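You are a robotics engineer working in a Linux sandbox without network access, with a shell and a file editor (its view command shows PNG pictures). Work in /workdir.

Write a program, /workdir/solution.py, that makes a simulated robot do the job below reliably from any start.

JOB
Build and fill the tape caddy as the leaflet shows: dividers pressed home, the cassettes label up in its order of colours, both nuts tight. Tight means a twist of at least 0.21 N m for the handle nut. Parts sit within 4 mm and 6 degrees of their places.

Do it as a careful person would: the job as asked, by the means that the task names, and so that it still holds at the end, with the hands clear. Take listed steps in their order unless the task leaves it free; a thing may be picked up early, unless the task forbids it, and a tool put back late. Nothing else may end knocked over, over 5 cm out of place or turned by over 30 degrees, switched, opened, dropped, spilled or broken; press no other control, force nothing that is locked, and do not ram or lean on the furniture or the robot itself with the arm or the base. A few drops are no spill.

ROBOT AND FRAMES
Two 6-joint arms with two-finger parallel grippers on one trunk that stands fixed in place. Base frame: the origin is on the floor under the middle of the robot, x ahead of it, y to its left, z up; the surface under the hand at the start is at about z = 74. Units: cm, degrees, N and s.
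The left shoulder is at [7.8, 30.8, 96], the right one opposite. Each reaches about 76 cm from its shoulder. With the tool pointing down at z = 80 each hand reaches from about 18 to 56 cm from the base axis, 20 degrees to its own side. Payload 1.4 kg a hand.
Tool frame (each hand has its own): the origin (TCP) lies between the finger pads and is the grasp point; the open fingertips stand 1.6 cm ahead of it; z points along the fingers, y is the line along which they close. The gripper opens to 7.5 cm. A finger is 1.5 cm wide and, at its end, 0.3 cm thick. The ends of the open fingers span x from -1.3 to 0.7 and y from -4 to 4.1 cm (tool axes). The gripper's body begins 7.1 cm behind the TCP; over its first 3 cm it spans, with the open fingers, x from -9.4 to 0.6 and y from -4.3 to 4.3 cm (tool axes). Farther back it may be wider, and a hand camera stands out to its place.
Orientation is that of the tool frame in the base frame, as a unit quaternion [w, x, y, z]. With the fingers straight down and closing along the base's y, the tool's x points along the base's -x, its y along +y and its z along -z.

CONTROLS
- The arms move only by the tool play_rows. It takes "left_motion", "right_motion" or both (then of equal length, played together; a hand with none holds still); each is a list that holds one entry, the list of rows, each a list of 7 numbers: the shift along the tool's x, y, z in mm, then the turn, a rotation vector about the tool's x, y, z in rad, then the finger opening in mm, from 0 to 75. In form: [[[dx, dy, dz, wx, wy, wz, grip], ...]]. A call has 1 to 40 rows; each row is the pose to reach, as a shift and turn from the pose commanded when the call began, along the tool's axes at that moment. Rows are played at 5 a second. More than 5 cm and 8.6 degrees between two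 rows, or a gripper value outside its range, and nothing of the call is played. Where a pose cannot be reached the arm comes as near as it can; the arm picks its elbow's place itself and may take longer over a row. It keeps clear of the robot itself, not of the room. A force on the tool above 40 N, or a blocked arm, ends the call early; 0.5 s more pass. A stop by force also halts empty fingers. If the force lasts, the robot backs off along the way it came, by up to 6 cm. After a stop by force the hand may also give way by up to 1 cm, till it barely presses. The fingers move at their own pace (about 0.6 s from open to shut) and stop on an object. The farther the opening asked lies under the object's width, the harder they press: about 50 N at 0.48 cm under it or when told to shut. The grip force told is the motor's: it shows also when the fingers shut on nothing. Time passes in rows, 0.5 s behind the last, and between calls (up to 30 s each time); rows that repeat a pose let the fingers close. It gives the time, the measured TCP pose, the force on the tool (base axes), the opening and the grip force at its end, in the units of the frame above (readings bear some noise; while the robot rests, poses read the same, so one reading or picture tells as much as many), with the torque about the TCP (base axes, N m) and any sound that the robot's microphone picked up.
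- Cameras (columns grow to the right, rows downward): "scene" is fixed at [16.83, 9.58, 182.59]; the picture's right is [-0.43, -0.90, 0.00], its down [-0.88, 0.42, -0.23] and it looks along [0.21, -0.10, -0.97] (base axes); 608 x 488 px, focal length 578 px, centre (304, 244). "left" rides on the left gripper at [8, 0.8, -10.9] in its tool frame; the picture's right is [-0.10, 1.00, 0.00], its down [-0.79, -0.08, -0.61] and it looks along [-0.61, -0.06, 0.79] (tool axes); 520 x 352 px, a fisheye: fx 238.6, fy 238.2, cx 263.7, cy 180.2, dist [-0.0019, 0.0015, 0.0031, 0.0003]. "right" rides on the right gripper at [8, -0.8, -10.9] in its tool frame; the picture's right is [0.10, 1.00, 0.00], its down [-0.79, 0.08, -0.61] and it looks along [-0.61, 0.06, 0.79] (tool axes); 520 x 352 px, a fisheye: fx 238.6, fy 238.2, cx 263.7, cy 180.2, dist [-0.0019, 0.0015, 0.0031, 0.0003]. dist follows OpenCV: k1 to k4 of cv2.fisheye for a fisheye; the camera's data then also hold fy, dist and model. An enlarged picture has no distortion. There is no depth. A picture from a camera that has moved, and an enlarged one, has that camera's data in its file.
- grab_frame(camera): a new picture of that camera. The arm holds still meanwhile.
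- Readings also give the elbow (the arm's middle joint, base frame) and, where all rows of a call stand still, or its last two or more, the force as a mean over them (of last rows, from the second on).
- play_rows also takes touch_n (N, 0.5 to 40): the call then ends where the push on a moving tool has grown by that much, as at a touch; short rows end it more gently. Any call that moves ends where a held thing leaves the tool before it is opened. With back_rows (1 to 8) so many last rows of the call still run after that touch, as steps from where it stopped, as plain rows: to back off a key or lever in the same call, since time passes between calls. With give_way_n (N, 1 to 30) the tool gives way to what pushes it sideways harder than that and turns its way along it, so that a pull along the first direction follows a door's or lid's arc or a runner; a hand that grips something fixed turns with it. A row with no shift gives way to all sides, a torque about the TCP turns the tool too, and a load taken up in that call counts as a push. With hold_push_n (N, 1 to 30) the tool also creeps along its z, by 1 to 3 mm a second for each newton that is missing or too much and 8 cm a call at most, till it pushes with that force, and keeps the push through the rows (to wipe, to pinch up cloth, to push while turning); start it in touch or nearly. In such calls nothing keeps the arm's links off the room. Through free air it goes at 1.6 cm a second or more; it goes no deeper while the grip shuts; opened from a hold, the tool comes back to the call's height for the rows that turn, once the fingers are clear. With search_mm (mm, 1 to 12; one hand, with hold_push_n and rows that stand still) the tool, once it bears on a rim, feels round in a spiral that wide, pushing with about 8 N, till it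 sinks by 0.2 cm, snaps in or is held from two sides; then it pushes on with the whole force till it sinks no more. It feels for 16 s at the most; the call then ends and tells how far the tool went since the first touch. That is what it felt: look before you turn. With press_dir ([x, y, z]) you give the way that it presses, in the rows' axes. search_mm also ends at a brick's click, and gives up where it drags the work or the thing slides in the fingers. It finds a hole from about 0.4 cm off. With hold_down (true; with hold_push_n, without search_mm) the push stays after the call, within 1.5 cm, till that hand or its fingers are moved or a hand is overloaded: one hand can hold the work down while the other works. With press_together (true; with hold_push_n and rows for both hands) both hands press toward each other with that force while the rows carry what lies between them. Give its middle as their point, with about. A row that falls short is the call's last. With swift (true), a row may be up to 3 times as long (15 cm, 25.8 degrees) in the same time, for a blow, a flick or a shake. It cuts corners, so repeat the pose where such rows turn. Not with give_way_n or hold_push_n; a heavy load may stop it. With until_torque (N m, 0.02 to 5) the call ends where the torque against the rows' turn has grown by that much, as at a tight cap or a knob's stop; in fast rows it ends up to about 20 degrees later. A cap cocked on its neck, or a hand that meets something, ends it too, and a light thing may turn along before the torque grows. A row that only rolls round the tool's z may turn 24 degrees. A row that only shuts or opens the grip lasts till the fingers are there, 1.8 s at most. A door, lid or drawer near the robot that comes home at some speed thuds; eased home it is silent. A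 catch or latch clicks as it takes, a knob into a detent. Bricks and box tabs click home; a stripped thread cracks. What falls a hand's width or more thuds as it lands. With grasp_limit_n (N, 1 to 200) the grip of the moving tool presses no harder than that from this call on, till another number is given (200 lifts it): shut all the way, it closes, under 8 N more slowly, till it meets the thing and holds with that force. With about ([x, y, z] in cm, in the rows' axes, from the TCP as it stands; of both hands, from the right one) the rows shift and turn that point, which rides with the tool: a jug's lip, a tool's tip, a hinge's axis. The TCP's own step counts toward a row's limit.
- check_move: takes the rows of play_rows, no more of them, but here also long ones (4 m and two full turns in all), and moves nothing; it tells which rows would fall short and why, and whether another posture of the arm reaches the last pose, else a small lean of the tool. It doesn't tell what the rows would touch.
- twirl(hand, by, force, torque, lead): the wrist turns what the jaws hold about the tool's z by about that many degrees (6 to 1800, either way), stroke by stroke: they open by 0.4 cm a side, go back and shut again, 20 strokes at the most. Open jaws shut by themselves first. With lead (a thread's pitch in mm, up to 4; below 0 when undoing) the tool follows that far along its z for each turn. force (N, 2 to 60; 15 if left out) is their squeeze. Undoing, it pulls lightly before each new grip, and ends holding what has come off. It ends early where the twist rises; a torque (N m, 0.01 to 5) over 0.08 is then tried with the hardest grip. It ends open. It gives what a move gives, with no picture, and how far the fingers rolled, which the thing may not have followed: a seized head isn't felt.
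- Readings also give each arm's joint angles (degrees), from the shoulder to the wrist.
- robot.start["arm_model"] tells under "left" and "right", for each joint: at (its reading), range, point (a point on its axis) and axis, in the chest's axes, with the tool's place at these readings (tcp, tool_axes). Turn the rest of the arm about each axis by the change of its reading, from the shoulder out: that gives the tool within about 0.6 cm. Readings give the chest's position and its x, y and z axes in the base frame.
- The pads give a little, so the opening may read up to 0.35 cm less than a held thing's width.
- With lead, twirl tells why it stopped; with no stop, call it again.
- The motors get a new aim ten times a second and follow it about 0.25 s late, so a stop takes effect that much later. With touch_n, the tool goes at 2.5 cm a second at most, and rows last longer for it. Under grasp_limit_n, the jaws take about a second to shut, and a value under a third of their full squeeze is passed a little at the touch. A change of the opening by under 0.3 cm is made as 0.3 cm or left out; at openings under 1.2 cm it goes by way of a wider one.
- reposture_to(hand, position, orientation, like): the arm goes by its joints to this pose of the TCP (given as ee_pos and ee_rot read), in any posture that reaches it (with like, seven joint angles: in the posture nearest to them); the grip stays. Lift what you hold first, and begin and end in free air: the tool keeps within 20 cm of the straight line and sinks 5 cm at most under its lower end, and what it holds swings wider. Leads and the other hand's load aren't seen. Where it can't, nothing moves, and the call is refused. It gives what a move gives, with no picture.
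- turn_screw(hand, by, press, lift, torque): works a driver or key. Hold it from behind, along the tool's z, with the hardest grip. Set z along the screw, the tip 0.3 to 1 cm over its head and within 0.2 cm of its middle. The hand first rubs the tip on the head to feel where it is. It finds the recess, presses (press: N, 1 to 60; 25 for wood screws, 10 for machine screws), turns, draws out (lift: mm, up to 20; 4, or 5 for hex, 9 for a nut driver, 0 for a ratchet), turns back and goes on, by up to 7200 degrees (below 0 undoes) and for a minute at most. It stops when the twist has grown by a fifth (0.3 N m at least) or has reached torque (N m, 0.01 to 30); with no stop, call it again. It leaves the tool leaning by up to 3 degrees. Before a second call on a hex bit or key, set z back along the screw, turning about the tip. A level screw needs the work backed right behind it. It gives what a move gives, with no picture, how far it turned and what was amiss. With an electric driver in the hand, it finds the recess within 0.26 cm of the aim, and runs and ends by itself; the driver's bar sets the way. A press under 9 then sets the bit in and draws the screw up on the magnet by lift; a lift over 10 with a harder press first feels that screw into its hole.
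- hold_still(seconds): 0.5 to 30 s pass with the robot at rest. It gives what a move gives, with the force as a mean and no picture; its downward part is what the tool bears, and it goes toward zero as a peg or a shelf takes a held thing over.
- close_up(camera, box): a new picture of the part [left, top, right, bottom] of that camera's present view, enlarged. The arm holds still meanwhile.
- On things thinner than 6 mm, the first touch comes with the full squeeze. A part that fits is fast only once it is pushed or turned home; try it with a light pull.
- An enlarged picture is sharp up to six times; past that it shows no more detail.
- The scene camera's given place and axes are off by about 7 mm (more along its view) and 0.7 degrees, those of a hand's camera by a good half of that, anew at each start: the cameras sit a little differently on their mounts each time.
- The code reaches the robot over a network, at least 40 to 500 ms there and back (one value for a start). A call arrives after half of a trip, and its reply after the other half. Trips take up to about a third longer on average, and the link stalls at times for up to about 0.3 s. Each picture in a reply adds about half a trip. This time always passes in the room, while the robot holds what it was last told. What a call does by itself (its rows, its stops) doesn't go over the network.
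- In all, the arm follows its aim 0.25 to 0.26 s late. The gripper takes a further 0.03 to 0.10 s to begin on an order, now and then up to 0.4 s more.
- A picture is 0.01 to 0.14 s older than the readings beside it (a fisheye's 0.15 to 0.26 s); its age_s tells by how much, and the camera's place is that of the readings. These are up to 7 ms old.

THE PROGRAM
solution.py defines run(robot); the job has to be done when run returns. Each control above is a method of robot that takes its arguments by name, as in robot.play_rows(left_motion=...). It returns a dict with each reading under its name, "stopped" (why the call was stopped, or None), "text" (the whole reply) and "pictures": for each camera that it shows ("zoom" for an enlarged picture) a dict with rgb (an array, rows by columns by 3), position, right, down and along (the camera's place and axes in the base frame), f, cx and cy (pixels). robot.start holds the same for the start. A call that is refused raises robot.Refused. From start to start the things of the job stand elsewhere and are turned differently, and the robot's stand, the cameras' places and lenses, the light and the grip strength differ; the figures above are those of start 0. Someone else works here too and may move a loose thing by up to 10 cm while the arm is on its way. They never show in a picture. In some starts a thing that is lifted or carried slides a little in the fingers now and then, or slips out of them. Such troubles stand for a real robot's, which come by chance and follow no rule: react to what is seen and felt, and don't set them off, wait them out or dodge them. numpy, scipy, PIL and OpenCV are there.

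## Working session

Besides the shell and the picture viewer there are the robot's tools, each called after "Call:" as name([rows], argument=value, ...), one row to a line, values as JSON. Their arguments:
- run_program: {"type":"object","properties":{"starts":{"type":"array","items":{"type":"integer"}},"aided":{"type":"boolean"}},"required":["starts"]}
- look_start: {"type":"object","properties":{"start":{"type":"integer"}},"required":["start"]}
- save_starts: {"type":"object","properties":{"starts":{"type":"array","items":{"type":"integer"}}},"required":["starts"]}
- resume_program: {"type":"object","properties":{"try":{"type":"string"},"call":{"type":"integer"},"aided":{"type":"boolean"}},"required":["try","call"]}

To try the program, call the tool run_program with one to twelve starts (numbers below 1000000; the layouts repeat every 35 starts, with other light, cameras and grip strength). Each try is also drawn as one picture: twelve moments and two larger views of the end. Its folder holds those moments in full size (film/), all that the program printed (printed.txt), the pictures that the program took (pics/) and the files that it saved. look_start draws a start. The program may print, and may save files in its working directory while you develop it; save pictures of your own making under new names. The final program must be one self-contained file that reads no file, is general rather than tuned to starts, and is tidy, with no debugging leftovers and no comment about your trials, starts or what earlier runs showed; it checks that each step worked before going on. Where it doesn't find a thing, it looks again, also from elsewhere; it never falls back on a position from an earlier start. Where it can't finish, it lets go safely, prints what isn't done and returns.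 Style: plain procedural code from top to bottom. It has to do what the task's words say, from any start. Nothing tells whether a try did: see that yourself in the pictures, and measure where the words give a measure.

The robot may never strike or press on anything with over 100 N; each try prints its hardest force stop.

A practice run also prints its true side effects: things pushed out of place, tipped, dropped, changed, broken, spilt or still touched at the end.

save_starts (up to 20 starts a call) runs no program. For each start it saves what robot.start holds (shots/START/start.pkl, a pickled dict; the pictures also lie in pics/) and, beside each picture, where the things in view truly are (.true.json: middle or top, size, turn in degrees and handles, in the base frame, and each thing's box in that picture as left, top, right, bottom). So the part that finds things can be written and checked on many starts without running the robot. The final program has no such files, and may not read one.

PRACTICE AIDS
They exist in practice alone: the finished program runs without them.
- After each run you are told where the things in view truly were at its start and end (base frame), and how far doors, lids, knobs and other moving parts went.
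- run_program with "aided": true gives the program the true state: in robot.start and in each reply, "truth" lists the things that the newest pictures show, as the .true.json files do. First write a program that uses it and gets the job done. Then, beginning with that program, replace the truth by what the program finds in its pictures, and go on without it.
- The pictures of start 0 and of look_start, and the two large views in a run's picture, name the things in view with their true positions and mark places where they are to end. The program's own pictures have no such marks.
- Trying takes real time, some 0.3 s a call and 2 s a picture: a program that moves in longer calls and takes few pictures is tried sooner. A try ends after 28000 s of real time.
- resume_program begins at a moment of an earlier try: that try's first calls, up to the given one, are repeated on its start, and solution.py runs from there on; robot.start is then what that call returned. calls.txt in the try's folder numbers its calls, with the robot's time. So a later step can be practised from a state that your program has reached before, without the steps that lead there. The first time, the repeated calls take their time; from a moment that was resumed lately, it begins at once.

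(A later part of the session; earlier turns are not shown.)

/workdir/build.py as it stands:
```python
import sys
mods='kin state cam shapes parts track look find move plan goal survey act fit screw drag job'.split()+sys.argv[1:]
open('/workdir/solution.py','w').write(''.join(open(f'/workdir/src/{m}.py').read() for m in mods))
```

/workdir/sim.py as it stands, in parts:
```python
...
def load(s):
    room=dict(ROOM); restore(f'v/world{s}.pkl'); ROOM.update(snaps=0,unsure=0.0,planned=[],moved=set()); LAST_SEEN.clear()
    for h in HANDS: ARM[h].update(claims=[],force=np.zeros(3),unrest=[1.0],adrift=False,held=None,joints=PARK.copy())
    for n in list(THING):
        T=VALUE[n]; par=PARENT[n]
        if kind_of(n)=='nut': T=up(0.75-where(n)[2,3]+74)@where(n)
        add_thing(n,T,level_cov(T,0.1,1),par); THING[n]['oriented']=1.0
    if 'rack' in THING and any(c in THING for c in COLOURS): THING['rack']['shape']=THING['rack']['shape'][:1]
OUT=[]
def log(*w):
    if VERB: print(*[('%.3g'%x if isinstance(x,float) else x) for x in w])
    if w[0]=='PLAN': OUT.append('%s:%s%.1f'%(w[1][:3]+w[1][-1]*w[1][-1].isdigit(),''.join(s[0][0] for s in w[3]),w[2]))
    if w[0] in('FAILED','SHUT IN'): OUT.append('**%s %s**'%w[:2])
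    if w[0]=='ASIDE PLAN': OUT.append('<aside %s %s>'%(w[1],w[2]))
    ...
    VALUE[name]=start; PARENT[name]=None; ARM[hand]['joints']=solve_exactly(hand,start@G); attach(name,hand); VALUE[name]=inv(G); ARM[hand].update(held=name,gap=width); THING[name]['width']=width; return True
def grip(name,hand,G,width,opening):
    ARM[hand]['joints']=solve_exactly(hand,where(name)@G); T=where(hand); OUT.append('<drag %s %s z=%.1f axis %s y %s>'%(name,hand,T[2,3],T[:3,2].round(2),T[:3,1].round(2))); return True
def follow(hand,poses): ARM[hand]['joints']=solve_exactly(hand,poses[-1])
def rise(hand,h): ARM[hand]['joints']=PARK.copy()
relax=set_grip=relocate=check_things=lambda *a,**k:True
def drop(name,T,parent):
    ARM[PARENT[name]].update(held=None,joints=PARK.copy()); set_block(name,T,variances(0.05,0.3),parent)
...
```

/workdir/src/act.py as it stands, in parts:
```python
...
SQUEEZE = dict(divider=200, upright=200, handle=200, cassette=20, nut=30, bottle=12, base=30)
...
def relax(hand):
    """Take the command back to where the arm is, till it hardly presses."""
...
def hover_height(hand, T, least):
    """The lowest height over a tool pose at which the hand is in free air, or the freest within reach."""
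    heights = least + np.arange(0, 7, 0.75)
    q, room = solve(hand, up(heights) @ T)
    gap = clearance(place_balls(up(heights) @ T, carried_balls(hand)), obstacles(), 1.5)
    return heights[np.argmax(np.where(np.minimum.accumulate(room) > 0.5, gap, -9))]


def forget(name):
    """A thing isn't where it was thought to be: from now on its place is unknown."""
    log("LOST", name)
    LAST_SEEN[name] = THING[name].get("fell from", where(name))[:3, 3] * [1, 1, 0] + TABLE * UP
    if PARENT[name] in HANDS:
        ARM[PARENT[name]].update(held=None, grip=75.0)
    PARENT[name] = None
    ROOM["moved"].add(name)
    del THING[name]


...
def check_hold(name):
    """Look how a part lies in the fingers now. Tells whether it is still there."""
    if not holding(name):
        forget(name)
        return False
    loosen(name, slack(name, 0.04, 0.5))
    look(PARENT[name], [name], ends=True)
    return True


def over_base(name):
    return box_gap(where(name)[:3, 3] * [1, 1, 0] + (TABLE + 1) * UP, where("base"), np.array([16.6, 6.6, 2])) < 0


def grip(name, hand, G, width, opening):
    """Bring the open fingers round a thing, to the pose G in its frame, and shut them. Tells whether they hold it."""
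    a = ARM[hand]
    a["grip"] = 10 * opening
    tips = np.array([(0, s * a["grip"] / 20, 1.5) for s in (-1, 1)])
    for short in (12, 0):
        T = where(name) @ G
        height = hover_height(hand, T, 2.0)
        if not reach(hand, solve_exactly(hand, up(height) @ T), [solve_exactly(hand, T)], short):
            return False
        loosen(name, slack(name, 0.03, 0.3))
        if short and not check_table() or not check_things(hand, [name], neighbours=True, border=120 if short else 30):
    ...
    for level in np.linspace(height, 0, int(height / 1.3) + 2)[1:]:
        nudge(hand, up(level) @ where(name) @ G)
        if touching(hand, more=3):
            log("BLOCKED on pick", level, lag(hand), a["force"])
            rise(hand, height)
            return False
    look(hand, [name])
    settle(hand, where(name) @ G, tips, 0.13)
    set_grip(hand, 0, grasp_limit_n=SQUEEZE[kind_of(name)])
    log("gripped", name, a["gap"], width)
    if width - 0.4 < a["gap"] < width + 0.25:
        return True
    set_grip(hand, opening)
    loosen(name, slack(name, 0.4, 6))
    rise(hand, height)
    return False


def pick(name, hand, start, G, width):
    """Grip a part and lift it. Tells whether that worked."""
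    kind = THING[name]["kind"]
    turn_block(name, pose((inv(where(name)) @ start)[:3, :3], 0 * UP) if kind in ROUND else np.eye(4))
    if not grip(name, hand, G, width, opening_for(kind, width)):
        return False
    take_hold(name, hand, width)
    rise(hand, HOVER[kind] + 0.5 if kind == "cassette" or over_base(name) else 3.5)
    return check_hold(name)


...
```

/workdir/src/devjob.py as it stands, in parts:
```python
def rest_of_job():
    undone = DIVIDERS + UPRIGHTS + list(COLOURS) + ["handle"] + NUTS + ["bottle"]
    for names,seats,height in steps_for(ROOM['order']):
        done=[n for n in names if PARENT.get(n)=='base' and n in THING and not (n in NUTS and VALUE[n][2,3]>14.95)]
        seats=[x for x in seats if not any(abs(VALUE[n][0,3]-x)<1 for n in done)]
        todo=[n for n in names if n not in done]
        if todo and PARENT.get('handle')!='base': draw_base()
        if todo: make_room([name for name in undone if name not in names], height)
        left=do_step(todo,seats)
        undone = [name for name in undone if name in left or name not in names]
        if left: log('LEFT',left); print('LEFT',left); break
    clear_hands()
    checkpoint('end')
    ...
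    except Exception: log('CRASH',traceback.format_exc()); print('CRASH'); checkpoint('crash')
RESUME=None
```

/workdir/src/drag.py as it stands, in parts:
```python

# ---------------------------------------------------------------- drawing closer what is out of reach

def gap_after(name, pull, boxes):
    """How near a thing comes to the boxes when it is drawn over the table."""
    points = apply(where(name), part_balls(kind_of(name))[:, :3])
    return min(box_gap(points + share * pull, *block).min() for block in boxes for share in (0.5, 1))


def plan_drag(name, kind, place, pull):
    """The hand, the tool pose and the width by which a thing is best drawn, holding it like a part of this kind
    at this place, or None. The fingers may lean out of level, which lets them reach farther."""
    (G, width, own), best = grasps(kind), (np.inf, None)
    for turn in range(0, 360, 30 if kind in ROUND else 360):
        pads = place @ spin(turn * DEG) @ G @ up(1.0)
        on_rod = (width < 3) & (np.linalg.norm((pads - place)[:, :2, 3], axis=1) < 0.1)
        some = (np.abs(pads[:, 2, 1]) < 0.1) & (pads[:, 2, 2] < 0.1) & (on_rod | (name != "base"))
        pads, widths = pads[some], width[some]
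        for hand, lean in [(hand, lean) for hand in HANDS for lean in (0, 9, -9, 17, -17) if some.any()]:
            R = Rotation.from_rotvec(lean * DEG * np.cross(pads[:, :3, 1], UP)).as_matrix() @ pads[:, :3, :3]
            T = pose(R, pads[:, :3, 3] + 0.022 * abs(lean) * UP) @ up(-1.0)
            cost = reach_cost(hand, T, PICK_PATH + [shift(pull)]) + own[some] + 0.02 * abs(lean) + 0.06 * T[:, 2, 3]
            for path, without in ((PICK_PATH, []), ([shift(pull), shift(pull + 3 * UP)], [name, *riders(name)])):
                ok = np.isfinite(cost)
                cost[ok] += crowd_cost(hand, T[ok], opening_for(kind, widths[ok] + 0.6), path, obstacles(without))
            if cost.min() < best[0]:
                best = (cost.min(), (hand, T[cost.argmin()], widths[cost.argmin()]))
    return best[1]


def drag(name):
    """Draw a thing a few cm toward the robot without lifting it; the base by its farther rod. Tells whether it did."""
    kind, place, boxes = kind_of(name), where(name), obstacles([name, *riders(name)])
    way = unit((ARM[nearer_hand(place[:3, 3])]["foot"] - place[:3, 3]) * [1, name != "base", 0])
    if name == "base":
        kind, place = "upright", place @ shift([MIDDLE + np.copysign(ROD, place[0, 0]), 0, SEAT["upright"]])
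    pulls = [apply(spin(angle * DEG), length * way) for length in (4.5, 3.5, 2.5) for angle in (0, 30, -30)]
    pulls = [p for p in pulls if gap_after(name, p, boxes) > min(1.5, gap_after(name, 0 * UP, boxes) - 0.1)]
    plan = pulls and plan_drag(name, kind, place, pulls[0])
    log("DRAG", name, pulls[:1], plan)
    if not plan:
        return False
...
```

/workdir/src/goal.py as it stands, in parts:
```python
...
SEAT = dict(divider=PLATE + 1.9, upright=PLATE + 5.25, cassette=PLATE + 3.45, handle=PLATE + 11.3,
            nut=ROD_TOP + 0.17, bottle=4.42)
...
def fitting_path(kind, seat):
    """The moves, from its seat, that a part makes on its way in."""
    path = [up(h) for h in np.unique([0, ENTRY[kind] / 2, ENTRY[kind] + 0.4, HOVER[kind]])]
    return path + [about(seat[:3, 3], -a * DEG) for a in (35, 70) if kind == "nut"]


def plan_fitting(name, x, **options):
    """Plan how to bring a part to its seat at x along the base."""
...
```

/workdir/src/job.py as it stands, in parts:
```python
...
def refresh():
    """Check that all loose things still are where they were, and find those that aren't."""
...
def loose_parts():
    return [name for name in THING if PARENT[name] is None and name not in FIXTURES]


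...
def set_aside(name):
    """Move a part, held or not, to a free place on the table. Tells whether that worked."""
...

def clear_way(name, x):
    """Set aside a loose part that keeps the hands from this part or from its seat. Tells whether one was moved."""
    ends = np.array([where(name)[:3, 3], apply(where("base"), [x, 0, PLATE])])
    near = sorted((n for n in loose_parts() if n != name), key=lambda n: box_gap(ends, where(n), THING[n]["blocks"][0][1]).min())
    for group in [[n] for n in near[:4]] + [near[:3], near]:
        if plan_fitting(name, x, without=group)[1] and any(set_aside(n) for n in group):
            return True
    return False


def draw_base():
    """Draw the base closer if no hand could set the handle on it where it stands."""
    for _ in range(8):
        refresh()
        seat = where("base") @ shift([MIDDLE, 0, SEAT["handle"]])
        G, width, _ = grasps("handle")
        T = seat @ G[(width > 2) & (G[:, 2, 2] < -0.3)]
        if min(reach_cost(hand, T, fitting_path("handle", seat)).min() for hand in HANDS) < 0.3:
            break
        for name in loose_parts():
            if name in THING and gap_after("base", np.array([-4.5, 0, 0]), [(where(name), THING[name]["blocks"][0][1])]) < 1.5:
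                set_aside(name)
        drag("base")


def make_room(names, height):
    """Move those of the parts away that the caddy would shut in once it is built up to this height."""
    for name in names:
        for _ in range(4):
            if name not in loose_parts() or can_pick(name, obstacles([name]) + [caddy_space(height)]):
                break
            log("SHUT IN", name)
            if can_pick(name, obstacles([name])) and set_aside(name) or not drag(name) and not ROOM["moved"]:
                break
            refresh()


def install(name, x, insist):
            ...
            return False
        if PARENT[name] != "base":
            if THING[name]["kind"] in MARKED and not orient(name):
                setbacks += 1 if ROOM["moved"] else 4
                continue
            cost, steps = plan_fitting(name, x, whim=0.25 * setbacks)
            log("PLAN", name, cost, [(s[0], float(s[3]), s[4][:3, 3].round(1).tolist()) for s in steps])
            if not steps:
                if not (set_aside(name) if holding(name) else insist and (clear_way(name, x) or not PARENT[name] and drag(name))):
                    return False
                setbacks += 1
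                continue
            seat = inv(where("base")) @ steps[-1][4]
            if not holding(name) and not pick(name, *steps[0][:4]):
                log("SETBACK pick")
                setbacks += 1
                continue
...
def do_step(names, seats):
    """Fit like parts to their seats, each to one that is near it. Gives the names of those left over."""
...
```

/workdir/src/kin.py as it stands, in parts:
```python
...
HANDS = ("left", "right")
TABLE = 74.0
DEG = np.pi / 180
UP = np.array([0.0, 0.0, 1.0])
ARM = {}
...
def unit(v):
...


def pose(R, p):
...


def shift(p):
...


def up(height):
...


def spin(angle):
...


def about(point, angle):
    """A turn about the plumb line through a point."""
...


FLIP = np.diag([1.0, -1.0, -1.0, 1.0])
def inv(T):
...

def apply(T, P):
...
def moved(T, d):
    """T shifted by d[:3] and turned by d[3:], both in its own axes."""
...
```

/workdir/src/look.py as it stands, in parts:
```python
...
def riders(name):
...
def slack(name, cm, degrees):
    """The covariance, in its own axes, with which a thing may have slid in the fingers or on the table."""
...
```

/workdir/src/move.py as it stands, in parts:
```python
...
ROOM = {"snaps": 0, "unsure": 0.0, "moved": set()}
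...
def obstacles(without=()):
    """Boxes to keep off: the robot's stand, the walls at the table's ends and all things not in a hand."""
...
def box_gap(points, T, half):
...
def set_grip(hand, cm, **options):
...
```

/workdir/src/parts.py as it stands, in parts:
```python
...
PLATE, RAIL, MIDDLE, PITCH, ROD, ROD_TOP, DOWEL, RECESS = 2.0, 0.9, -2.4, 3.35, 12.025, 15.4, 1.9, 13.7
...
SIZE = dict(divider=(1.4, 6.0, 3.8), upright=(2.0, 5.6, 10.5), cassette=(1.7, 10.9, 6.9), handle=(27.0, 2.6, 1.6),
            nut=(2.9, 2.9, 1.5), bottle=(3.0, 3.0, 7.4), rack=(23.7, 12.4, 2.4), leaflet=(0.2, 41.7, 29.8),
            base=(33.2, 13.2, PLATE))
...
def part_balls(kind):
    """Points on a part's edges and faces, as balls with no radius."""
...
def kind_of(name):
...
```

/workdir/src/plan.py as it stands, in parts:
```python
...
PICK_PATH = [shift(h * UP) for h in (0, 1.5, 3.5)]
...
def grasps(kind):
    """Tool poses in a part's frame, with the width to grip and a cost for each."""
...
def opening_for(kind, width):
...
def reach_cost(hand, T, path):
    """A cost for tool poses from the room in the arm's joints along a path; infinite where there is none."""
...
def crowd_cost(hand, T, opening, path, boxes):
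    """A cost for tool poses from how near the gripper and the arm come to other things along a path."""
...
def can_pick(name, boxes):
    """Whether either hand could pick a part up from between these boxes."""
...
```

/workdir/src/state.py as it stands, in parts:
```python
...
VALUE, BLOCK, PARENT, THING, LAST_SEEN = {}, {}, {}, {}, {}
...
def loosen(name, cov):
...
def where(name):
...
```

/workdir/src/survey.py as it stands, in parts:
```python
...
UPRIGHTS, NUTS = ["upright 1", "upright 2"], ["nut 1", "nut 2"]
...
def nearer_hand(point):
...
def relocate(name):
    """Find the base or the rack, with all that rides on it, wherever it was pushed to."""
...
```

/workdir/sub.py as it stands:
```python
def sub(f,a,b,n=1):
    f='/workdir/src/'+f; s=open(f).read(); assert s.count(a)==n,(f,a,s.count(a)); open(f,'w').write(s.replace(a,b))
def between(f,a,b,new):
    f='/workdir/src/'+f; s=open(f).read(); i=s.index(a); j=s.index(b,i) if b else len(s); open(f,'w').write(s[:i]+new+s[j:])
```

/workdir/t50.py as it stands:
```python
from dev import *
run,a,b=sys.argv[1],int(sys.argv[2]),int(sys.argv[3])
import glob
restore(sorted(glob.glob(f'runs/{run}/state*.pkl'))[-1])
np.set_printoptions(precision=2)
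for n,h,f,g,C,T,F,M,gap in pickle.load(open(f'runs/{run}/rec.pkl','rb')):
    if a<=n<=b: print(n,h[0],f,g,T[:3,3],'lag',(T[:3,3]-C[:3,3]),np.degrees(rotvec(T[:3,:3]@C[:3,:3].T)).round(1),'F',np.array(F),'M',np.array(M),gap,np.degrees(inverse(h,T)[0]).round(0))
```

```bash
cd /workdir && export OMP_NUM_THREADS=1 OPENBLAS_NUM_THREADS=1 && V=1 python sim.py 2 | grep -A6 DRAG | head -30 | cut -c1-200; cat > t72.py <<'E'
__name__='x'; exec(open('sim.py').read())
load(11); name=kind='handle'; place=where(name); G,width,own=grasps(kind); print(place, [ (n,where(n)[:3,3].round()) for n in NUTS])
pads=place@G@up(1.0); some=(np.abs(pads[:,2,1])<0.1)&(pads[:,2,2]<0.1); pads,widths=pads[some],width[some]
for hand in HANDS:
  for lean in (9,-9,17,-17,25,-25,33,-33):
    R=Rotation.from_rotvec(lean*DEG*np.cross(pads[:,:3,1],UP)).as_matrix()@pads[:,:3,:3]
    T=pose(R,pads[:,:3,3]+0.022*abs(lean)*UP)@up(-1.0)
    c=reach_cost(hand,T,PICK_PATH); ok=np.isfinite(c)
    t=np.isfinite(crowd_cost(hand,T[ok],opening_for(kind,widths[ok]+.6),PICK_PATH,[]))
    res={o:int(np.isfinite(crowd_cost(hand,T[ok][t],opening_for(kind,widths[ok][t]+.6),PICK_PATH,[(where(o)@a,b) for a,b in THING[o]['blocks']])).sum()) for o in THING}
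    print(hand,lean,ok.sum(),t.sum(),{o:v for o,v in res.items() if v<t.sum()})
E
python t72.py
```

```text
DRAG base [array([-3.897, -2.25 ,  0.   ])] ('left', array([[-0.706, -0.05 ,  0.706, 63.281],
       [-0.035,  0.999,  0.035,  7.473],
       [-0.707,  0.   , -0.707, 81.957],
       [ 0.   ,  0.   ,  0.   ,  1.   ]]), np.float64(2.0))
PLAN divider 1 6.37 [('right', 3.8, [45.0, -12.0, 77.0]), ('right', 1.4, [46.5, 0.0, 75.9]), ('left', 1.4, [59.4, 18.9, 77.9])]
PLAN divider 1 3.53 [('right', 1.4, [46.5, 0.0, 75.9]), ('left', 1.4, [59.4, 18.9, 77.9])]
PLAN divider 1 1.62 [('left', 1.4, [59.4, 18.9, 77.9])]
--
DRAG handle [array([-3.732,  2.514,  0.   ])] ('left', array([[ 0.009,  1.   ,  0.002, 40.608],
       [ 0.966, -0.009,  0.259,  6.423],
       [ 0.259,  0.   , -0.966, 76.166],
       [ 0.   ,  0.   ,  0.   ,  1.   ]]), np.float64(2.6))
PLAN handle inf []
DRAG handle [array([-3.732,  2.514,  0.   ])] ('left', array([[ 0.009,  1.   ,  0.   , 36.882],
       [ 1.   , -0.009,  0.   ,  9.198],
       [ 0.   ,  0.   , -1.   , 76.2  ],
       [ 0.   ,  0.   ,  0.   ,  1.   ]]), np.float64(2.6))
PLAN handle inf []
DRAG handle [array([-3.733,  2.514,  0.   ])] ('left', array([[ 0.009,  1.   ,  0.   , 33.153],
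       [ 1.   , -0.009,  0.   , 11.714],
       [ 0.   ,  0.   , -1.   , 76.2  ],
       [ 0.   ,  0.   ,  0.   ,  1.   ]]), np.float64(2.6))
PLAN handle inf []
DRAG handle [array([-3.733,  2.513,  0.   ])] ('left', array([[ 0.009,  1.   ,  0.   , 29.425],
       [ 1.   , -0.009,  0.   , 14.228],
       [ 0.   ,  0.   , -1.   , 76.2  ],
       [ 0.   ,  0.   ,  0.   ,  1.   ]]), np.float64(2.6))
PLAN handle inf []
DRAG handle [array([-3.733,  2.513,  0.   ])] ('left', array([[ 0.009,  0.988, -0.156, 25.853],
       [ 1.   , -0.009,  0.001, 16.741],
[[ 0.019 -1.    -0.    65.989]
 [ 1.     0.019  0.    13.617]
 [-0.    -0.     1.    74.8  ]
 [ 0.     0.     0.     1.   ]] [('nut 1', array([67., 33., 75.])), ('nut 2', array([52., 63., 75.]))]
left 9 0 0 {}
left -9 0 0 {}
left 17 34 0 {}
left -17 6 0 {}
left 25 344 0 {}
left -25 265 0 {}
left 33 439 0 {}
left -33 362 0 {}
right 9 0 0 {}
right -9 0 0 {}
right 17 0 0 {}
right -17 0 0 {}
right 25 12 0 {}
right -25 49 0 {}
right 33 67 0 {}
right -33 91 0 {}
```

```bash
cd /workdir && export OMP_NUM_THREADS=1 OPENBLAS_NUM_THREADS=1 && python - <<'E'
from sub import *
open('src/drag.py','w').write('''

# ---------------------------------------------------------------- drawing closer what is out of reach

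def gap_after(name, pull, boxes):
    """How near a thing comes to the boxes when it is drawn over the table."""
    points = apply(where(name), part_balls(kind_of(name))[:, :3])
    return min(box_gap(points + share * pull, *block).min() for block in boxes for share in (0.5, 1))


def free_pulls(name, way):
    """Pulls of a few cm about this way that keep a thing off all others, the longest first."""
    boxes = obstacles([name, *riders(name)])
    pulls = [apply(spin(angle * DEG), length * way) for length in (4.5, 3.5, 2.5, 1.5) for angle in (0, 30, -30)]
    return [pull for pull in pulls if gap_after(name, pull, boxes) > min(1.8, gap_after(name, 0 * UP, boxes) - 0.1)]


def best_pull(name, T, cost, opening, pull):
    """The hand and the one of the tool poses that draw a thing best, or None."""
    best, onward = (np.inf, None), [shift(pull / 2), shift(pull), shift(pull + 3 * UP)]
    for hand in HANDS:
        total = cost + reach_cost(hand, T, PICK_PATH + onward)
        for path, without in ((PICK_PATH, []), (onward, [name, *riders(name)])):
            ok = np.isfinite(total)
            total[ok] += crowd_cost(hand, T[ok], np.full(ok.sum(), opening), path, obstacles(without))
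        if total.min() < best[0]:
            best = (total.min(), (hand, T[total.argmin()]))
    return best[1]


def drag_base():
    """Grip the base by its farther rod and draw it a few cm toward the robot. Tells whether it did."""
    post = where("base") @ shift([MIDDLE + np.copysign(ROD, where("base")[0, 0]), 0, SEAT["upright"]])
    bare = all(np.linalg.norm((where(name) - post)[:3, 3]) > 1 for name in riders("base"))
    (G, width, cost), pulls = grasps("upright"), free_pulls("base", np.array([-1.0, 0, 0]))
    on_rod, opening = (width < 3) & (np.abs(G[:, 1, 3] + G[:, 1, 2]) < 0.1), 4.2
    plan = pulls and best_pull("base", post @ G[on_rod], (cost + 0.1 * G[:, 2, 3])[on_rod], opening, pulls[0])
    log("DRAG", pulls[:1], plan)
    if not plan or not grip("base", plan[0], inv(where("base")) @ plan[1], 0.75 if bare else 2.0, opening):
        return False
    hand, before = plan[0], where(plan[0])
    follow(hand, [shift(share * pulls[0]) @ before for share in np.linspace(0.07, 1, 14)])
    relax(hand)
    VALUE["base"] = shift((apply(where(hand), UP) - apply(before, UP)) * [1, 1, 0]) @ VALUE["base"]
    set_grip(hand, opening)
    rise(hand, hover_height(hand, where(hand), 3.0))
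    relocate("base")
    return True


def hook(name):
    """Set the shut fingertips down behind a flat part and draw it a few cm closer. Tells whether it did."""
    T, half = where(name), np.array(SIZE[kind_of(name)]) / 2
    out = unit((T[:3, 3] - ARM[nearer_hand(T[:3, 3])]["foot"]) * [1, 1, 0])
    lengthwise, pulls = T[:3, half.argmax()] * max(half.max() - 3, 0), free_pulls(name, -out)
    if PARENT[name] or T[2, 3] > TABLE + 2 or not pulls:
        return False
    along, behind, lean, roll = np.reshape(np.meshgrid(np.linspace(-1, 1, 5), np.arange(2, 8, 0.4), np.arange(10, 55, 8) * DEG,
                                                       np.arange(0, 360, 45) * DEG), (4, -1))
    R = (Rotation.from_rotvec(np.outer(lean, np.cross(out, UP))).as_matrix() @ (spin(roll) @ FLIP)[:, :3, :3])
    tips = (T[:3, 3] + np.outer(along, lengthwise) - np.outer(behind, unit(pulls[0]))) * [1, 1, 0] + (TABLE + 0.6) * UP
    pull = pulls[0] + 0.6 * unit(pulls[0])
    plan = best_pull(name, pose(R, tips) @ up(-1.6), 0.25 * behind + 0.3 * lean, 0.0, pull)
    log("HOOK", name, pull, plan)
    if not plan or not close_in(name, plan[0], inv(T) @ plan[1], 0.0):
        return False
    hand, before = plan[0], where(plan[0])
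    follow(hand, [shift(share * pull) @ before for share in (*np.linspace(0.07, 1, 14), 1, 0.9)])
    rise(hand, 3.5)
    forget(name)
    return True
''')
between('act.py','def grip(','    a = ARM[hand]\n    a["grip"] = 10 * opening','''def close_in(name, hand, G, opening):
    """Bring the tool down to the pose G in a thing's frame, checking on the way that the thing is still there.
    Tells whether it got there."""
''')
between('act.py','    set_grip(hand, 0, grasp_limit_n=SQUEEZE[kind_of(name)])','def pick(','''    return True


def grip(name, hand, G, width, opening):
    """Shut the fingers on a thing. Tells whether they hold it."""
    if not close_in(name, hand, G, opening):
        return False
    set_grip(hand, 0, grasp_limit_n=SQUEEZE[kind_of(name)])
    log("gripped", name, ARM[hand]["gap"], width)
    if width - 0.4 < ARM[hand]["gap"] < width + 0.25:
        return True
    set_grip(hand, opening)
    loosen(name, slack(name, 0.4, 6))
    rise(hand, hover_height(hand, where(hand), 2.0))
    return False


''')
sub('job.py','drag("base")','drag_base()')
sub('job.py','or not drag(name) and','or not hook(name) and')
sub('job.py','(clear_way(name, x) or not PARENT[name] and drag(name))','clear_way(name, x)')
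sub('job.py','''            return True
    return False


def draw_base''','''            return True
    return name in THING and not can_pick(name, obstacles([name])) and hook(name)


def draw_base''')
sub('job.py','''    """Set aside a loose part that keeps the hands from this part or from its seat. Tells whether one was moved."""''','''    """Set aside a loose part that keeps the hands from this part or from its seat, or else draw the part closer.
    Tells whether anything was moved."""''')
s=open('sim.py').read().replace("def grip(name,hand,G,width,opening):","def grip(name,hand,G,width,opening): return close_in(name,hand,G,opening)\ndef close_in(name,hand,G,opening):\n    HK[:]=[apply(where(name)@G,1.6*UP)]").replace("def follow(hand,poses): ","def follow(hand,poses): HK.append(apply(poses[-2],1.6*UP)); ").replace("def drop(","""HK=[]
def forget(name):
    T=where(name); d=(HK[1]-HK[0])*[1,1,0]; d-=0.7*unit(d)
    if name=='handle':
        s=(HK[0]-T[:3,3])@T[:3,0]; n=np.cross(UP,T[:3,0]); v=d@n; VALUE[name]=shift(n*v*60/(60+s*s))@about(T[:3,3],v*s/(60+s*s))@T
    else: VALUE[name]=shift(d)@T
    OUT.append('(%s -> %s)'%(HK[0].round(),where(name)[:2,[0,3]].round(2).tolist()))
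def drop("""); open('sim.py','w').write(s)
E
cat > t72.py <<'E'
__name__='x'; exec(open('sim.py').read())
load(2)
for n in ('nut 2','bottle','divider 1'): del THING[n]
B=VALUE['base']
for dx in (0,2,3,4,5,6,7,8):
    VALUE['base']=shift([-dx,0,0])@B
    seat = where("base") @ shift([MIDDLE, 0, SEAT["handle"]])
    G, width, _ = grasps("handle"); m=(width > 2) & (G[:, 2, 2] < -0.3)
    T = seat @ G[m]; path=fitting_path("handle", seat)
    r=reach_cost('left', T, path); ok=np.isfinite(r); c=r[ok]+crowd_cost('left',T[ok],np.full(ok.sum(),4.0),path,obstacles(['handle']))
    print(dx,r.min(),ok.sum(),c.min(initial=np.inf),G[m][r.argmin()][:3,2:].T.round(1).tolist(),plan_fitting('handle',MIDDLE)[0])
E
(python t72.py > v/a.txt 2>&1 &  python sim.py 11 > v/b.txt 2>&1; wait); cat v/a.txt v/b.txt | cut -c1-1500
```

```text
0 inf 0 inf [[0.9, 0.0, -0.3], [-13.5, 0.0, -0.1]] inf
2 inf 0 inf [[0.9, 0.0, -0.3], [-13.5, 0.0, -0.1]] inf
3 0.3659175507529099 3 0.40591755075290986 [[0.9, 0.0, -0.3], [11.7, 0.0, 0.3]] inf
4 0.16222738185539087 12 0.20222738185539088 [[0.9, 0.0, -0.3], [11.7, 0.0, 0.3]] inf
5 0.09869622194832511 28 0.13869622194832512 [[0.9, 0.0, -0.3], [11.7, 0.0, 0.3]] inf
6 0.08660653106554835 53 0.12660653106554834 [[0.9, 0.0, -0.4], [11.7, 0.0, 0.0]] inf
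7 0.07499930275938586 112 0.11499930275938586 [[0.9, 0.0, -0.5], [8.6, 0.0, 0.1]] 2.1122966408729553
8 0.03453916173126215 186 0.07453916173126215 [[0.5, 0.0, -0.9], [5.8, 0.0, 0.9]] 1.9511861205101013
11 [51. 12.] (missing ['divider 6']) **SHUT IN handle** <drag handle left z=76.0 axis [ 0.42 -0.12 -0.9 ] y [-0.91 -0.03 -0.42]> ([69. 23. 75.] -> [[-0.25, 64.35], [0.97, 13.65]]) div4:ll4.7 div4:l2.2 div2:rrr7.3 div2:rl3.9 div2:l1.7 div1:rl4.2 div1:l1.7 div5:rl4.2 div5:l1.7 div3:rr5.0 div3:r2.5 upr2:r1.7 upr1:rl3.9 upr1:l1.7 gre:l2.2 red:l1.9 blu:l1.9 yel:l1.9 pur:l1.6 ora:l1.7 bla:l2.0 han:l2.5 nut1:l2.3 [l 110/30] nut2:inf **FAILED nut 2** nut2:inf **FAILED nut 2** nut2:inf **FAILED nut 2** **LEFT ['nut 2']** bot:r1.7 t 19
```

```bash
cd /workdir && export OMP_NUM_THREADS=1 OPENBLAS_NUM_THREADS=1 && python - <<'E'
from sub import *
sub('job.py','(G[:, 2, 2] < -0.3)]','(G[:, 2, 2] < -0.6)]')
sub('job.py','for hand in HANDS) < 0.3:','for hand in HANDS) < 0.4:')
E
cat > t72.py <<'E'
__name__='x'; exec(open('sim.py').read())
for s in range(20):
  load(s); B=VALUE['base']; o=[]
  for dx in ((0,4,5,6,7,8) if s==2 else (0,-1,-2,-3) if s in(1,8) else (0,)):
    VALUE['base']=shift([-dx,0,0])@B
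    seat = where("base") @ shift([MIDDLE, 0, SEAT["handle"]])
    G, width, _ = grasps("handle"); m=(width > 2) & (G[:, 2, 2] < -0.6)
    T = seat @ G[m]; path=fitting_path("handle", seat)
    o.append('%.2f/%.1f'%(min(reach_cost(h, T, path).min() for h in HANDS),plan_fitting('handle',MIDDLE)[0]))
  print(s,*o)
E
(python t72.py > v/a.txt 2>&1 &  python sim.py 2 > v/b.txt 2>&1; wait); cat v/a.txt v/b.txt | cut -c1-1500
```

```text
0 0.00/1.9
1 0.03/2.8 0.05/2.7 0.08/inf 0.23/inf
2 inf/inf inf/inf inf/inf 0.98/inf 0.15/2.5 0.03/2.0
3 0.01/2.0
4 0.00/2.0
5 0.01/2.2
6 0.01/2.0
7 0.00/1.8
8 0.01/2.1 0.01/2.1 0.01/2.2 0.01/2.2
9 0.00/1.9
10 0.01/2.0
11 0.01/inf
12 0.01/1.8
13 0.01/2.0
14 0.00/1.8
15 0.01/2.0
16 0.01/2.0
17 0.00/2.0
18 0.01/1.8
19 0.01/2.0
2 [57. 14.] (missing ['divider 5', 'divider 6']) <aside nut 2 [('left', 2.9, [49.5, 18.0, 74.8])]> <drag base left z=83.0 axis [ 0.71  0.04 -0.71] y [-0.05  1.   -0.  ]> <aside bottle [('right', 3.0, [39.0, -45.0, 77.7])]> <aside blue []> <aside blue []> <aside blue [('left', 1.7, [45.0, -19.5, 77.4])]> <aside orange []> <aside orange []> <aside orange [('left', 1.7, [61.5, -9.0, 77.4])]> <aside nut 2 [('left', 2.9, [42.0, -10.5, 74.8])]> <drag base left z=79.6 axis [ 0.82  0.04 -0.57] y [-0.05  1.   -0.  ]> div1:rl5.2 div1:l2.3 div2:rl5.5 div2:l2.5 div3:inf **FAILED divider 3** div4:rr5.0 div4:r2.4 div3:inf <aside upright 2 [('right', 5.6, [58.5, -22.5, 75.0])]> div3:rl6.0 div3:l2.6 upr1:r1.9 upr2:rl3.9 upr2:l1.7 gre:l2.2 red:l2.0 blu:l1.9 yel:l2.0 pur:l1.7 ora:l2.0 bla:l2.0 han:l2.9 nut1:l2.2 [l 130/25] nut2:l2.4 [r 120/70] bot:r1.8 t 22
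```

```bash
cd /workdir && export OMP_NUM_THREADS=1 OPENBLAS_NUM_THREADS=1 && python - <<'E'
from sub import *
between('job.py','def draw_base(','def make_room(','''def draw_base():
    """Draw the base closer while a hand could hardly set the handle on it where it stands."""
    G, width, _ = grasps("handle")
    for _ in range(12):
        seat = where("base") @ shift([MIDDLE, 0, SEAT["handle"]])
        T = seat @ G[(width > 2) & (G[:, 2, 2] < -0.6)]
        if min(reach_cost(hand, T, fitting_path("handle", seat)).min() for hand in HANDS) < 0.07:
            break
        ahead = [n for n in loose_parts() if gap_after("base", -3.5 * AHEAD, [(where(n), THING[n]["blocks"][0][1])]) < 1.8]
        if not (any(set_aside(name) for name in ahead) or drag_base() or ROOM["moved"]):
            break
        refresh()


''')
sub('kin.py','UP = np.array([0.0, 0.0, 1.0])','AHEAD, UP = np.array([1.0, 0.0, 0.0]), np.array([0.0, 0.0, 1.0])')
sub('drag.py','np.array([-1.0, 0, 0])','-AHEAD')
sub('devjob.py','        left=do_step(todo,seats)','        if EARLY: break\n        left=do_step(todo,seats)')
sub('devjob.py','RESUME=None','RESUME=None\nEARLY=True')
E
python build.py devrun devjob && python lint.py
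```

```text
unused globals: ['os']
BAD CALL line 474
BAD CALL line 465
long lines [961, 1263, 1428, 1631, 2586, 2872, 2873, 2885, 2903, 2905, 2906] lines 2937
```

Call:
run_program(starts=[2,11])

```text
start 2: the program ran to its end; ended at 611 s after 368 calls; force stops 0; side effects: none; picture: runs/028_start2/film.png
truly, at the start (base frame, cm): caddy base middle [63.5, 17.1, 81.7], turned -87.0 degrees; caddy upright middle [47.7, -34.0, 79.2], turned 90.0 degrees; caddy upright middle [60.7, -21.9, 79.2], turned -44.0 degrees; caddy handle middle [40.6, 6.7, 74.8], turned -91.0 degrees; head cleaner bottle middle [47.3, 7.1, 77.7], turned 116.0 degrees; green cassette middle [42.0, 34.8, 78.0], turned -93.0 degrees; red cassette middle [42.5, 44.7, 78.0], turned -93.0 degrees; blue cassette middle [41.8, 28.2, 78.0], turned -93.0 degrees; yellow cassette middle [42.2, 38.1, 78.0], turned -93.0 degrees; purple cassette middle [42.6, 48.0, 78.0], turned -93.0 degrees; orange cassette middle [41.9, 31.5, 78.0], turned -93.0 degrees; black cassette middle [42.3, 41.4, 78.0], turned -93.0 degrees; tape divider middle [51.2, -9.7, 74.7], turned 41.0 degrees; tape divider middle [53.5, -22.2, 74.7], turned 171.0 degrees; tape divider middle [73.4, -19.2, 74.7], turned 111.0 degrees; tape divider middle [37.1, -13.2, 74.7], turned 17.0 degrees
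truly, at the end (base frame, cm): caddy base middle [60.0, 16.1, 81.7], turned -88.0 degrees; caddy upright middle [47.7, -34.0, 79.2], turned 90.0 degrees; caddy upright middle [60.7, -21.9, 79.2], turned -44.0 degrees; caddy handle middle [40.6, 6.7, 74.8], turned -91.0 degrees; head cleaner bottle middle [39.5, -44.7, 77.7], turned 67.0 degrees; green cassette middle [42.0, 34.8, 78.0], turned -93.0 degrees; red cassette middle [42.5, 44.7, 78.0], turned -93.0 degrees; blue cassette middle [41.8, 28.2, 78.0], turned -93.0 degrees; yellow cassette middle [42.2, 38.1, 78.0], turned -93.0 degrees; purple cassette middle [42.6, 48.0, 78.0], turned -93.0 degrees; orange cassette middle [41.9, 31.5, 78.0], turned -93.0 degrees; black cassette middle [42.3, 41.4, 78.0], turned -93.0 degrees; tape divider middle [51.2, -9.7, 74.7], turned 41.0 degrees; tape divider middle [53.5, -22.2, 74.7], turned 171.0 degrees; tape divider middle [73.4, -19.2, 74.7], turned 111.0 degrees; tape divider middle [37.1, -13.2, 74.7], turned 17.0 degrees

start 11: the program ran to its end; ended at 127 s after 81 calls; force stops 0; side effects: none; picture: runs/028_start11/film.png
truly, at the start (base frame, cm): caddy base middle [50.8, 11.8, 81.7], turned -89.0 degrees; caddy upright middle [61.5, -21.3, 79.2], turned 107.0 degrees; caddy upright middle [56.4, -34.6, 79.2], turned -85.0 degrees; caddy handle middle [66.0, 13.6, 74.8], turned 89.0 degrees; head cleaner bottle middle [50.7, -15.0, 77.7], turned 47.0 degrees; green cassette middle [45.1, 42.0, 78.0], turned -85.0 degrees; red cassette middle [44.3, 51.9, 78.0], turned -85.0 degrees; blue cassette middle [45.6, 35.4, 78.0], turned -85.0 degrees; yellow cassette middle [44.8, 45.3, 78.0], turned -85.0 degrees; purple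 cassette middle [44.0, 55.2, 78.0], turned -85.0 degrees; orange cassette middle [45.4, 38.7, 78.0], turned -85.0 degrees; black cassette middle [44.6, 48.6, 78.0], turned -85.0 degrees; tape divider middle [40.1, -9.8, 74.7], turned 111.0 degrees; tape divider middle [60.7, -12.4, 74.7], turned 147.0 degrees; tape divider middle [46.5, -34.2, 74.7], turned -7.0 degrees; tape divider middle [36.8, 17.3, 74.7], turned -174.0 degrees
truly, at the end (base frame, cm): caddy base middle [50.8, 11.8, 81.7], turned -89.0 degrees; caddy upright middle [61.5, -21.3, 79.2], turned 107.0 degrees; caddy upright middle [56.4, -34.6, 79.2], turned -85.0 degrees; caddy handle middle [62.9, 15.4, 74.8], turned 100.0 degrees; head cleaner bottle middle [50.7, -15.0, 77.7], turned 47.0 degrees; green cassette middle [45.1, 42.0, 78.0], turned -85.0 degrees; red cassette middle [44.3, 51.9, 78.0], turned -85.0 degrees; blue cassette middle [45.6, 35.4, 78.0], turned -85.0 degrees; yellow cassette middle [44.8, 45.3, 78.0], turned -85.0 degrees; purple cassette middle [44.0, 55.2, 78.0], turned -85.0 degrees; orange cassette middle [45.4, 38.7, 78.0], turned -85.0 degrees; black cassette middle [44.6, 48.6, 78.0], turned -85.0 degrees; tape divider middle [40.1, -9.8, 74.7], turned 111.0 degrees; tape divider middle [60.7, -12.4, 74.7], turned 147.0 degrees; tape divider middle [46.5, -34.2, 74.7], turned -7.0 degrees; tape divider middle [36.8, 17.3, 74.7], turned -174.0 degrees
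```

```bash
cd /workdir; for s in 2 11; do echo == $s; grep -E "SETBACK|BLOCKED|LOST|FAILED|LEFT|CRASH|ODD|ANCHOR|ADRIFT|NO ROUTE|FLIP|SHIFTED|RELOCATE|confirm|ASIDE|SHUT|not workable|ORDER|STROKE|DRAG|HOOK|gripped" runs/028_start$s/log.txt | grep -v "'heard': 'snap'" | cut -c1-140 | head -70; done; python t50.py 028_start2 85 120 | cut -c1-150
```

```text
== 2
[11 6s 4] FLIP divider 1
[14 6s 6] FLIP divider 4
[43 84s 9] ORDER ['green', 'red', 'blue', 'yellow', 'purple', 'orange', 'black'] missing []
[43 84s 11] ASIDE PLAN nut 2 [('left', 2.9, [49.5, 18.0, 74.8])]
[54 110s 12] gripped nut 2 2.92 2.9
[69 128s 13] DRAG [array([-3.9 , -2.25,  0.  ])] ('left', array([[-0.71, -0.04,  0.71, 63.26],
[79 145s 15] gripped base 0.71 0.75
[84 154s 22] RELOCATE base scene [0.92 0.92 0.92 0.91 0.91 0.91 0.91 0.91 0.91 0.91 0.91 0.91]
[85 154s 24] ASIDE PLAN nut 2 [('left', 2.9, [48.0, 19.5, 74.8])]
[95 180s 26] gripped nut 2 2.86 2.9
[111 200s 27] DRAG [array([-3.5,  0. ,  0. ])] ('left', array([[-0.77,  0.07,  0.64, 61.94],
[120 216s 28] gripped base 0.71 0.75
[125 224s 36] RELOCATE base scene [0.88 0.88 0.88 0.88 0.88 0.88 0.88 0.88 0.88 0.88 0.88 0.88]
[126 224s 38] ASIDE PLAN bottle [('right', 3.0, [39.0, -45.0, 77.7])]
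[141 258s 40] gripped bottle 2.89 3
[157 282s 43] ASIDE PLAN nut 2 [('left', 2.9, [48.0, 19.5, 74.8])]
[167 302s 45] gripped nut 2 2.86 2.9
[185 327s 48] ASIDE PLAN nut 2 [('left', 2.9, [48.0, 19.5, 74.8])]
[196 347s 49] gripped nut 2 2.92 2.9
[199 353s 49] play_rows ODD {'stopped': 'stopped in row 7 (left hand): the held thing left the tool; the commanded pose is now the measured 
[202 359s 49] NO ROUTE left
[202 359s 49] LOST nut 2
[208 370s 51] confirm nut 2 True
[208 370s 55] ASIDE PLAN nut 2 [('left', 2.9, [48.0, 19.5, 74.8])]
[218 387s 56] gripped nut 2 2.86 2.9
[233 406s 59] ASIDE PLAN nut 2 [('left', 2.9, [48.0, 19.5, 74.8])]
[244 426s 60] gripped nut 2 2.92 2.9
[260 447s 64] ASIDE PLAN nut 2 [('left', 2.9, [48.0, 19.5, 74.8])]
[273 469s 64] gripped nut 2 2.89 2.9
[288 490s 68] ASIDE PLAN nut 2 [('left', 2.9, [48.0, 19.5, 74.8])]
[299 509s 68] gripped nut 2 2.89 2.9
[316 532s 71] ASIDE PLAN nut 2 [('left', 2.9, [48.0, 19.5, 74.8])]
[325 546s 72] gripped nut 2 2.92 2.9
[340 564s 75] ASIDE PLAN nut 2 [('left', 2.9, [48.0, 19.5, 74.8])]
[351 584s 76] gripped nut 2 2.89 2.9
== 11
[43 64s 10] ORDER ['green', 'red', 'blue', 'yellow', 'purple', 'orange', 'black'] missing []
[43 64s 10] SHUT IN handle
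[43 64s 10] HOOK handle [-4.91  1.39  0.  ] ('left', array([[ 0.04,  0.84,  0.54, 68.19],
[56 86s 11] LOST handle
[62 96s 13] confirm handle True
[62 96s 13] SHUT IN handle
[62 96s 13] HOOK handle [-2.86  2.94  0.  ] ('left', array([[-0.03, -0.91,  0.42, 65.06],
[74 113s 14] LOST handle
[80 122s 16] confirm handle True
[80 122s 16] SHUT IN handle
86 l go reach [49.31 17.87 88.01] lag [ 0.13 -0.09 -0.18] [ 0.3 -0.6 -0.2] F [ 1.59 -0.33  0.13] M [ 0.03 -0.02 -0.05] 4.25 [10. 50. 56. 74. 87. 56.]
89 l go reach [48.95 18.21 79.4 ] lag [-0.08  0.05  0.17] [ 0.4 -0.1  0. ] F [0.1 0.4 1.7] M [0.04 0.03 0.03] 4.25 [10. 54. 69. 58. 87. 56.]
91 l nudge close_in [48.96 18.   78.24] lag [-0.07  0.05  0.06] [0.2 0.  0.1] F [ 0.9  0.3 -0.2] M [-0.01  0.   -0.01] 4.25 [10. 55. 69. 56. 87. 56.]
92 l nudge close_in [48.96 18.06 77.46] lag [-0.06  0.06  0.18] [-0.   0.1  0.2] F [-0.6 -0.8  1.1] M [ 0.01 -0.02 -0.02] 4.25 [10. 56. 70. 55. 87. 56
93 l nudge close_in [48.93 17.99 76.38] lag [-0.07  0.    0.13] [-0.1  0.1 -0. ] F [-0.8  0.1  1. ] M [0.   0.05 0.03] 4.25 [10. 57. 70. 54. 87. 56.]
95 l set_grip grip [48.92 18.03 76.3 ] lag [-0.08  0.04  0.05] [-0.1  0.2  0.1] F [-0.54  0.12  0.71] M [-0.02 -0.01  0.01] 2.86 [10. 57. 70. 53. 87. 
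96 l rise pick [48.91 18.05 79.49] lag [-0.04  0.02 -0.31] [ 0.1  0.2 -0. ] F [ 0.6 -0.7 -0.7] M [ 0.   -0.04  0.01] 2.86 [10. 54. 68. 59. 87. 56.]
99 l go reach [47.37 19.79 78.77] lag [ 0.06 -0.01  0.09] [ 0.1 -0.1  0.4] F [-2.74  0.71 -0.03] M [-0.01 -0.03  0.07] 2.86 [11. 55. 68. 58. 87. 13.]
101 l nudge put [47.08 19.76 76.79] lag [-0.06  0.08  0.14] [0.1 0.1 0.4] F [ 0.2  0.2 -0.5] M [ 0.    0.01 -0.01] 2.86 [11. 57. 70. 55. 87. 13.]
102 l sink put [47.08 19.74 76.48] lag [-0.06  0.06  0.05] [0.1 0.1 0.4] F [ 1.   0.  -0.2] M [ 0.03  0.04 -0.01] 2.86 [11. 57. 70. 55. 87. 13.]
103 l sink put [47.11 19.77 76.31] lag [-0.03  0.09  0.1 ] [0.1 0.1 0.4] F [-2.  0.  0.] M [0.03 0.02 0.03] 2.86 [11. 58. 70. 55. 87. 13.]
104 l sink put [47.13 19.75 76.19] lag [-0.01  0.07  0.2 ] [ 0.1 -0.1  0.4] F [-0.1  0.8  3.1] M [ 0.01 -0.08 -0.02] 2.86 [11. 58. 70. 54. 87. 13.]
105 l sink put [47.11 19.71 76.14] lag [-0.03  0.03  0.37] [0.1 0.1 0.4] F [-1.   0.6  4.6] M [ 0.01 -0.06  0.  ] 2.86 [11. 58. 70. 54. 87. 13.]
106 l relax let_go [47.13 19.76 76.2 ] lag [0.01 0.05 0.06] [ 0.  -0.2  0. ] F [ 2.6 -1.2  3.4] M [ 0.04 -0.04 -0.01] 2.86 [11. 57. 70. 54. 87. 13.]
107 l relax let_go [47.13 19.77 76.2 ] lag [-0.01  0.01  0.  ] [-0.   0.1 -0. ] F [-1.7  0.3  0. ] M [ 0.01  0.   -0.01] 2.86 [11. 58. 70. 54. 87. 13.
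108 l set_grip let_go [47.14 19.78 76.21] lag [0.   0.02 0.01] [-0.   0.1  0.1] F [-0.65 -0.08  0.17] M [-0.03  0.02 -0.01] 4.25 [11. 58. 70. 54. 87. 
109 l rise let_go [47.11 19.77 79.35] lag [-0.05 -0.   -0.36] [-0.   0.1 -0.1] F [-0.3  0.2 -0.7] M [-0.04 -0.01  0.02] 4.25 [11. 55. 68. 59. 87. 13.]
112 l go reach [62.84 30.53 91.46] lag [-0.14  0.    0.1 ] [0.1 0.3 0.5] F [ 0.9  0.2 -0.1] M [0.02 0.   0.  ] 4.25 [-2. 43. 66. 32. 84. -3.]
115 l go reach [61.71 30.71 83.9 ] lag [-0.15  0.07  0.08] [0.  0.1 0.2] F [ 0.1 -0.7  1.6] M [0.02 0.03 0.04] 4.25 [-2. 45. 81. 15. 84. -3.]
117 l nudge close_in [61.83 30.68 82.84] lag [-0.16  0.1   0.12] [0.1 0.2 0.3] F [ 0.3 -0.7  0.6] M [0.01 0.04 0.01] 4.25 [-2. 46. 81. 14. 84. -4.]
118 l nudge close_in [61.82 30.65 81.74] lag [-0.17  0.13  0.06] [0.3 0.2 0.2] F [ 0.  -0.2  0.9] M [-0.02  0.01  0.  ] 4.25 [-2. 47. 82. 12. 84. -4.]
120 l set_grip grip [61.84 30.62 81.71] lag [-0.15  0.1   0.03] [0.1 0.2 0.1] F [-0.29 -0.02  0.52] M [0.14 0.06 0.03] 0.71 [-2. 47. 82. 12. 84. -4.]
```

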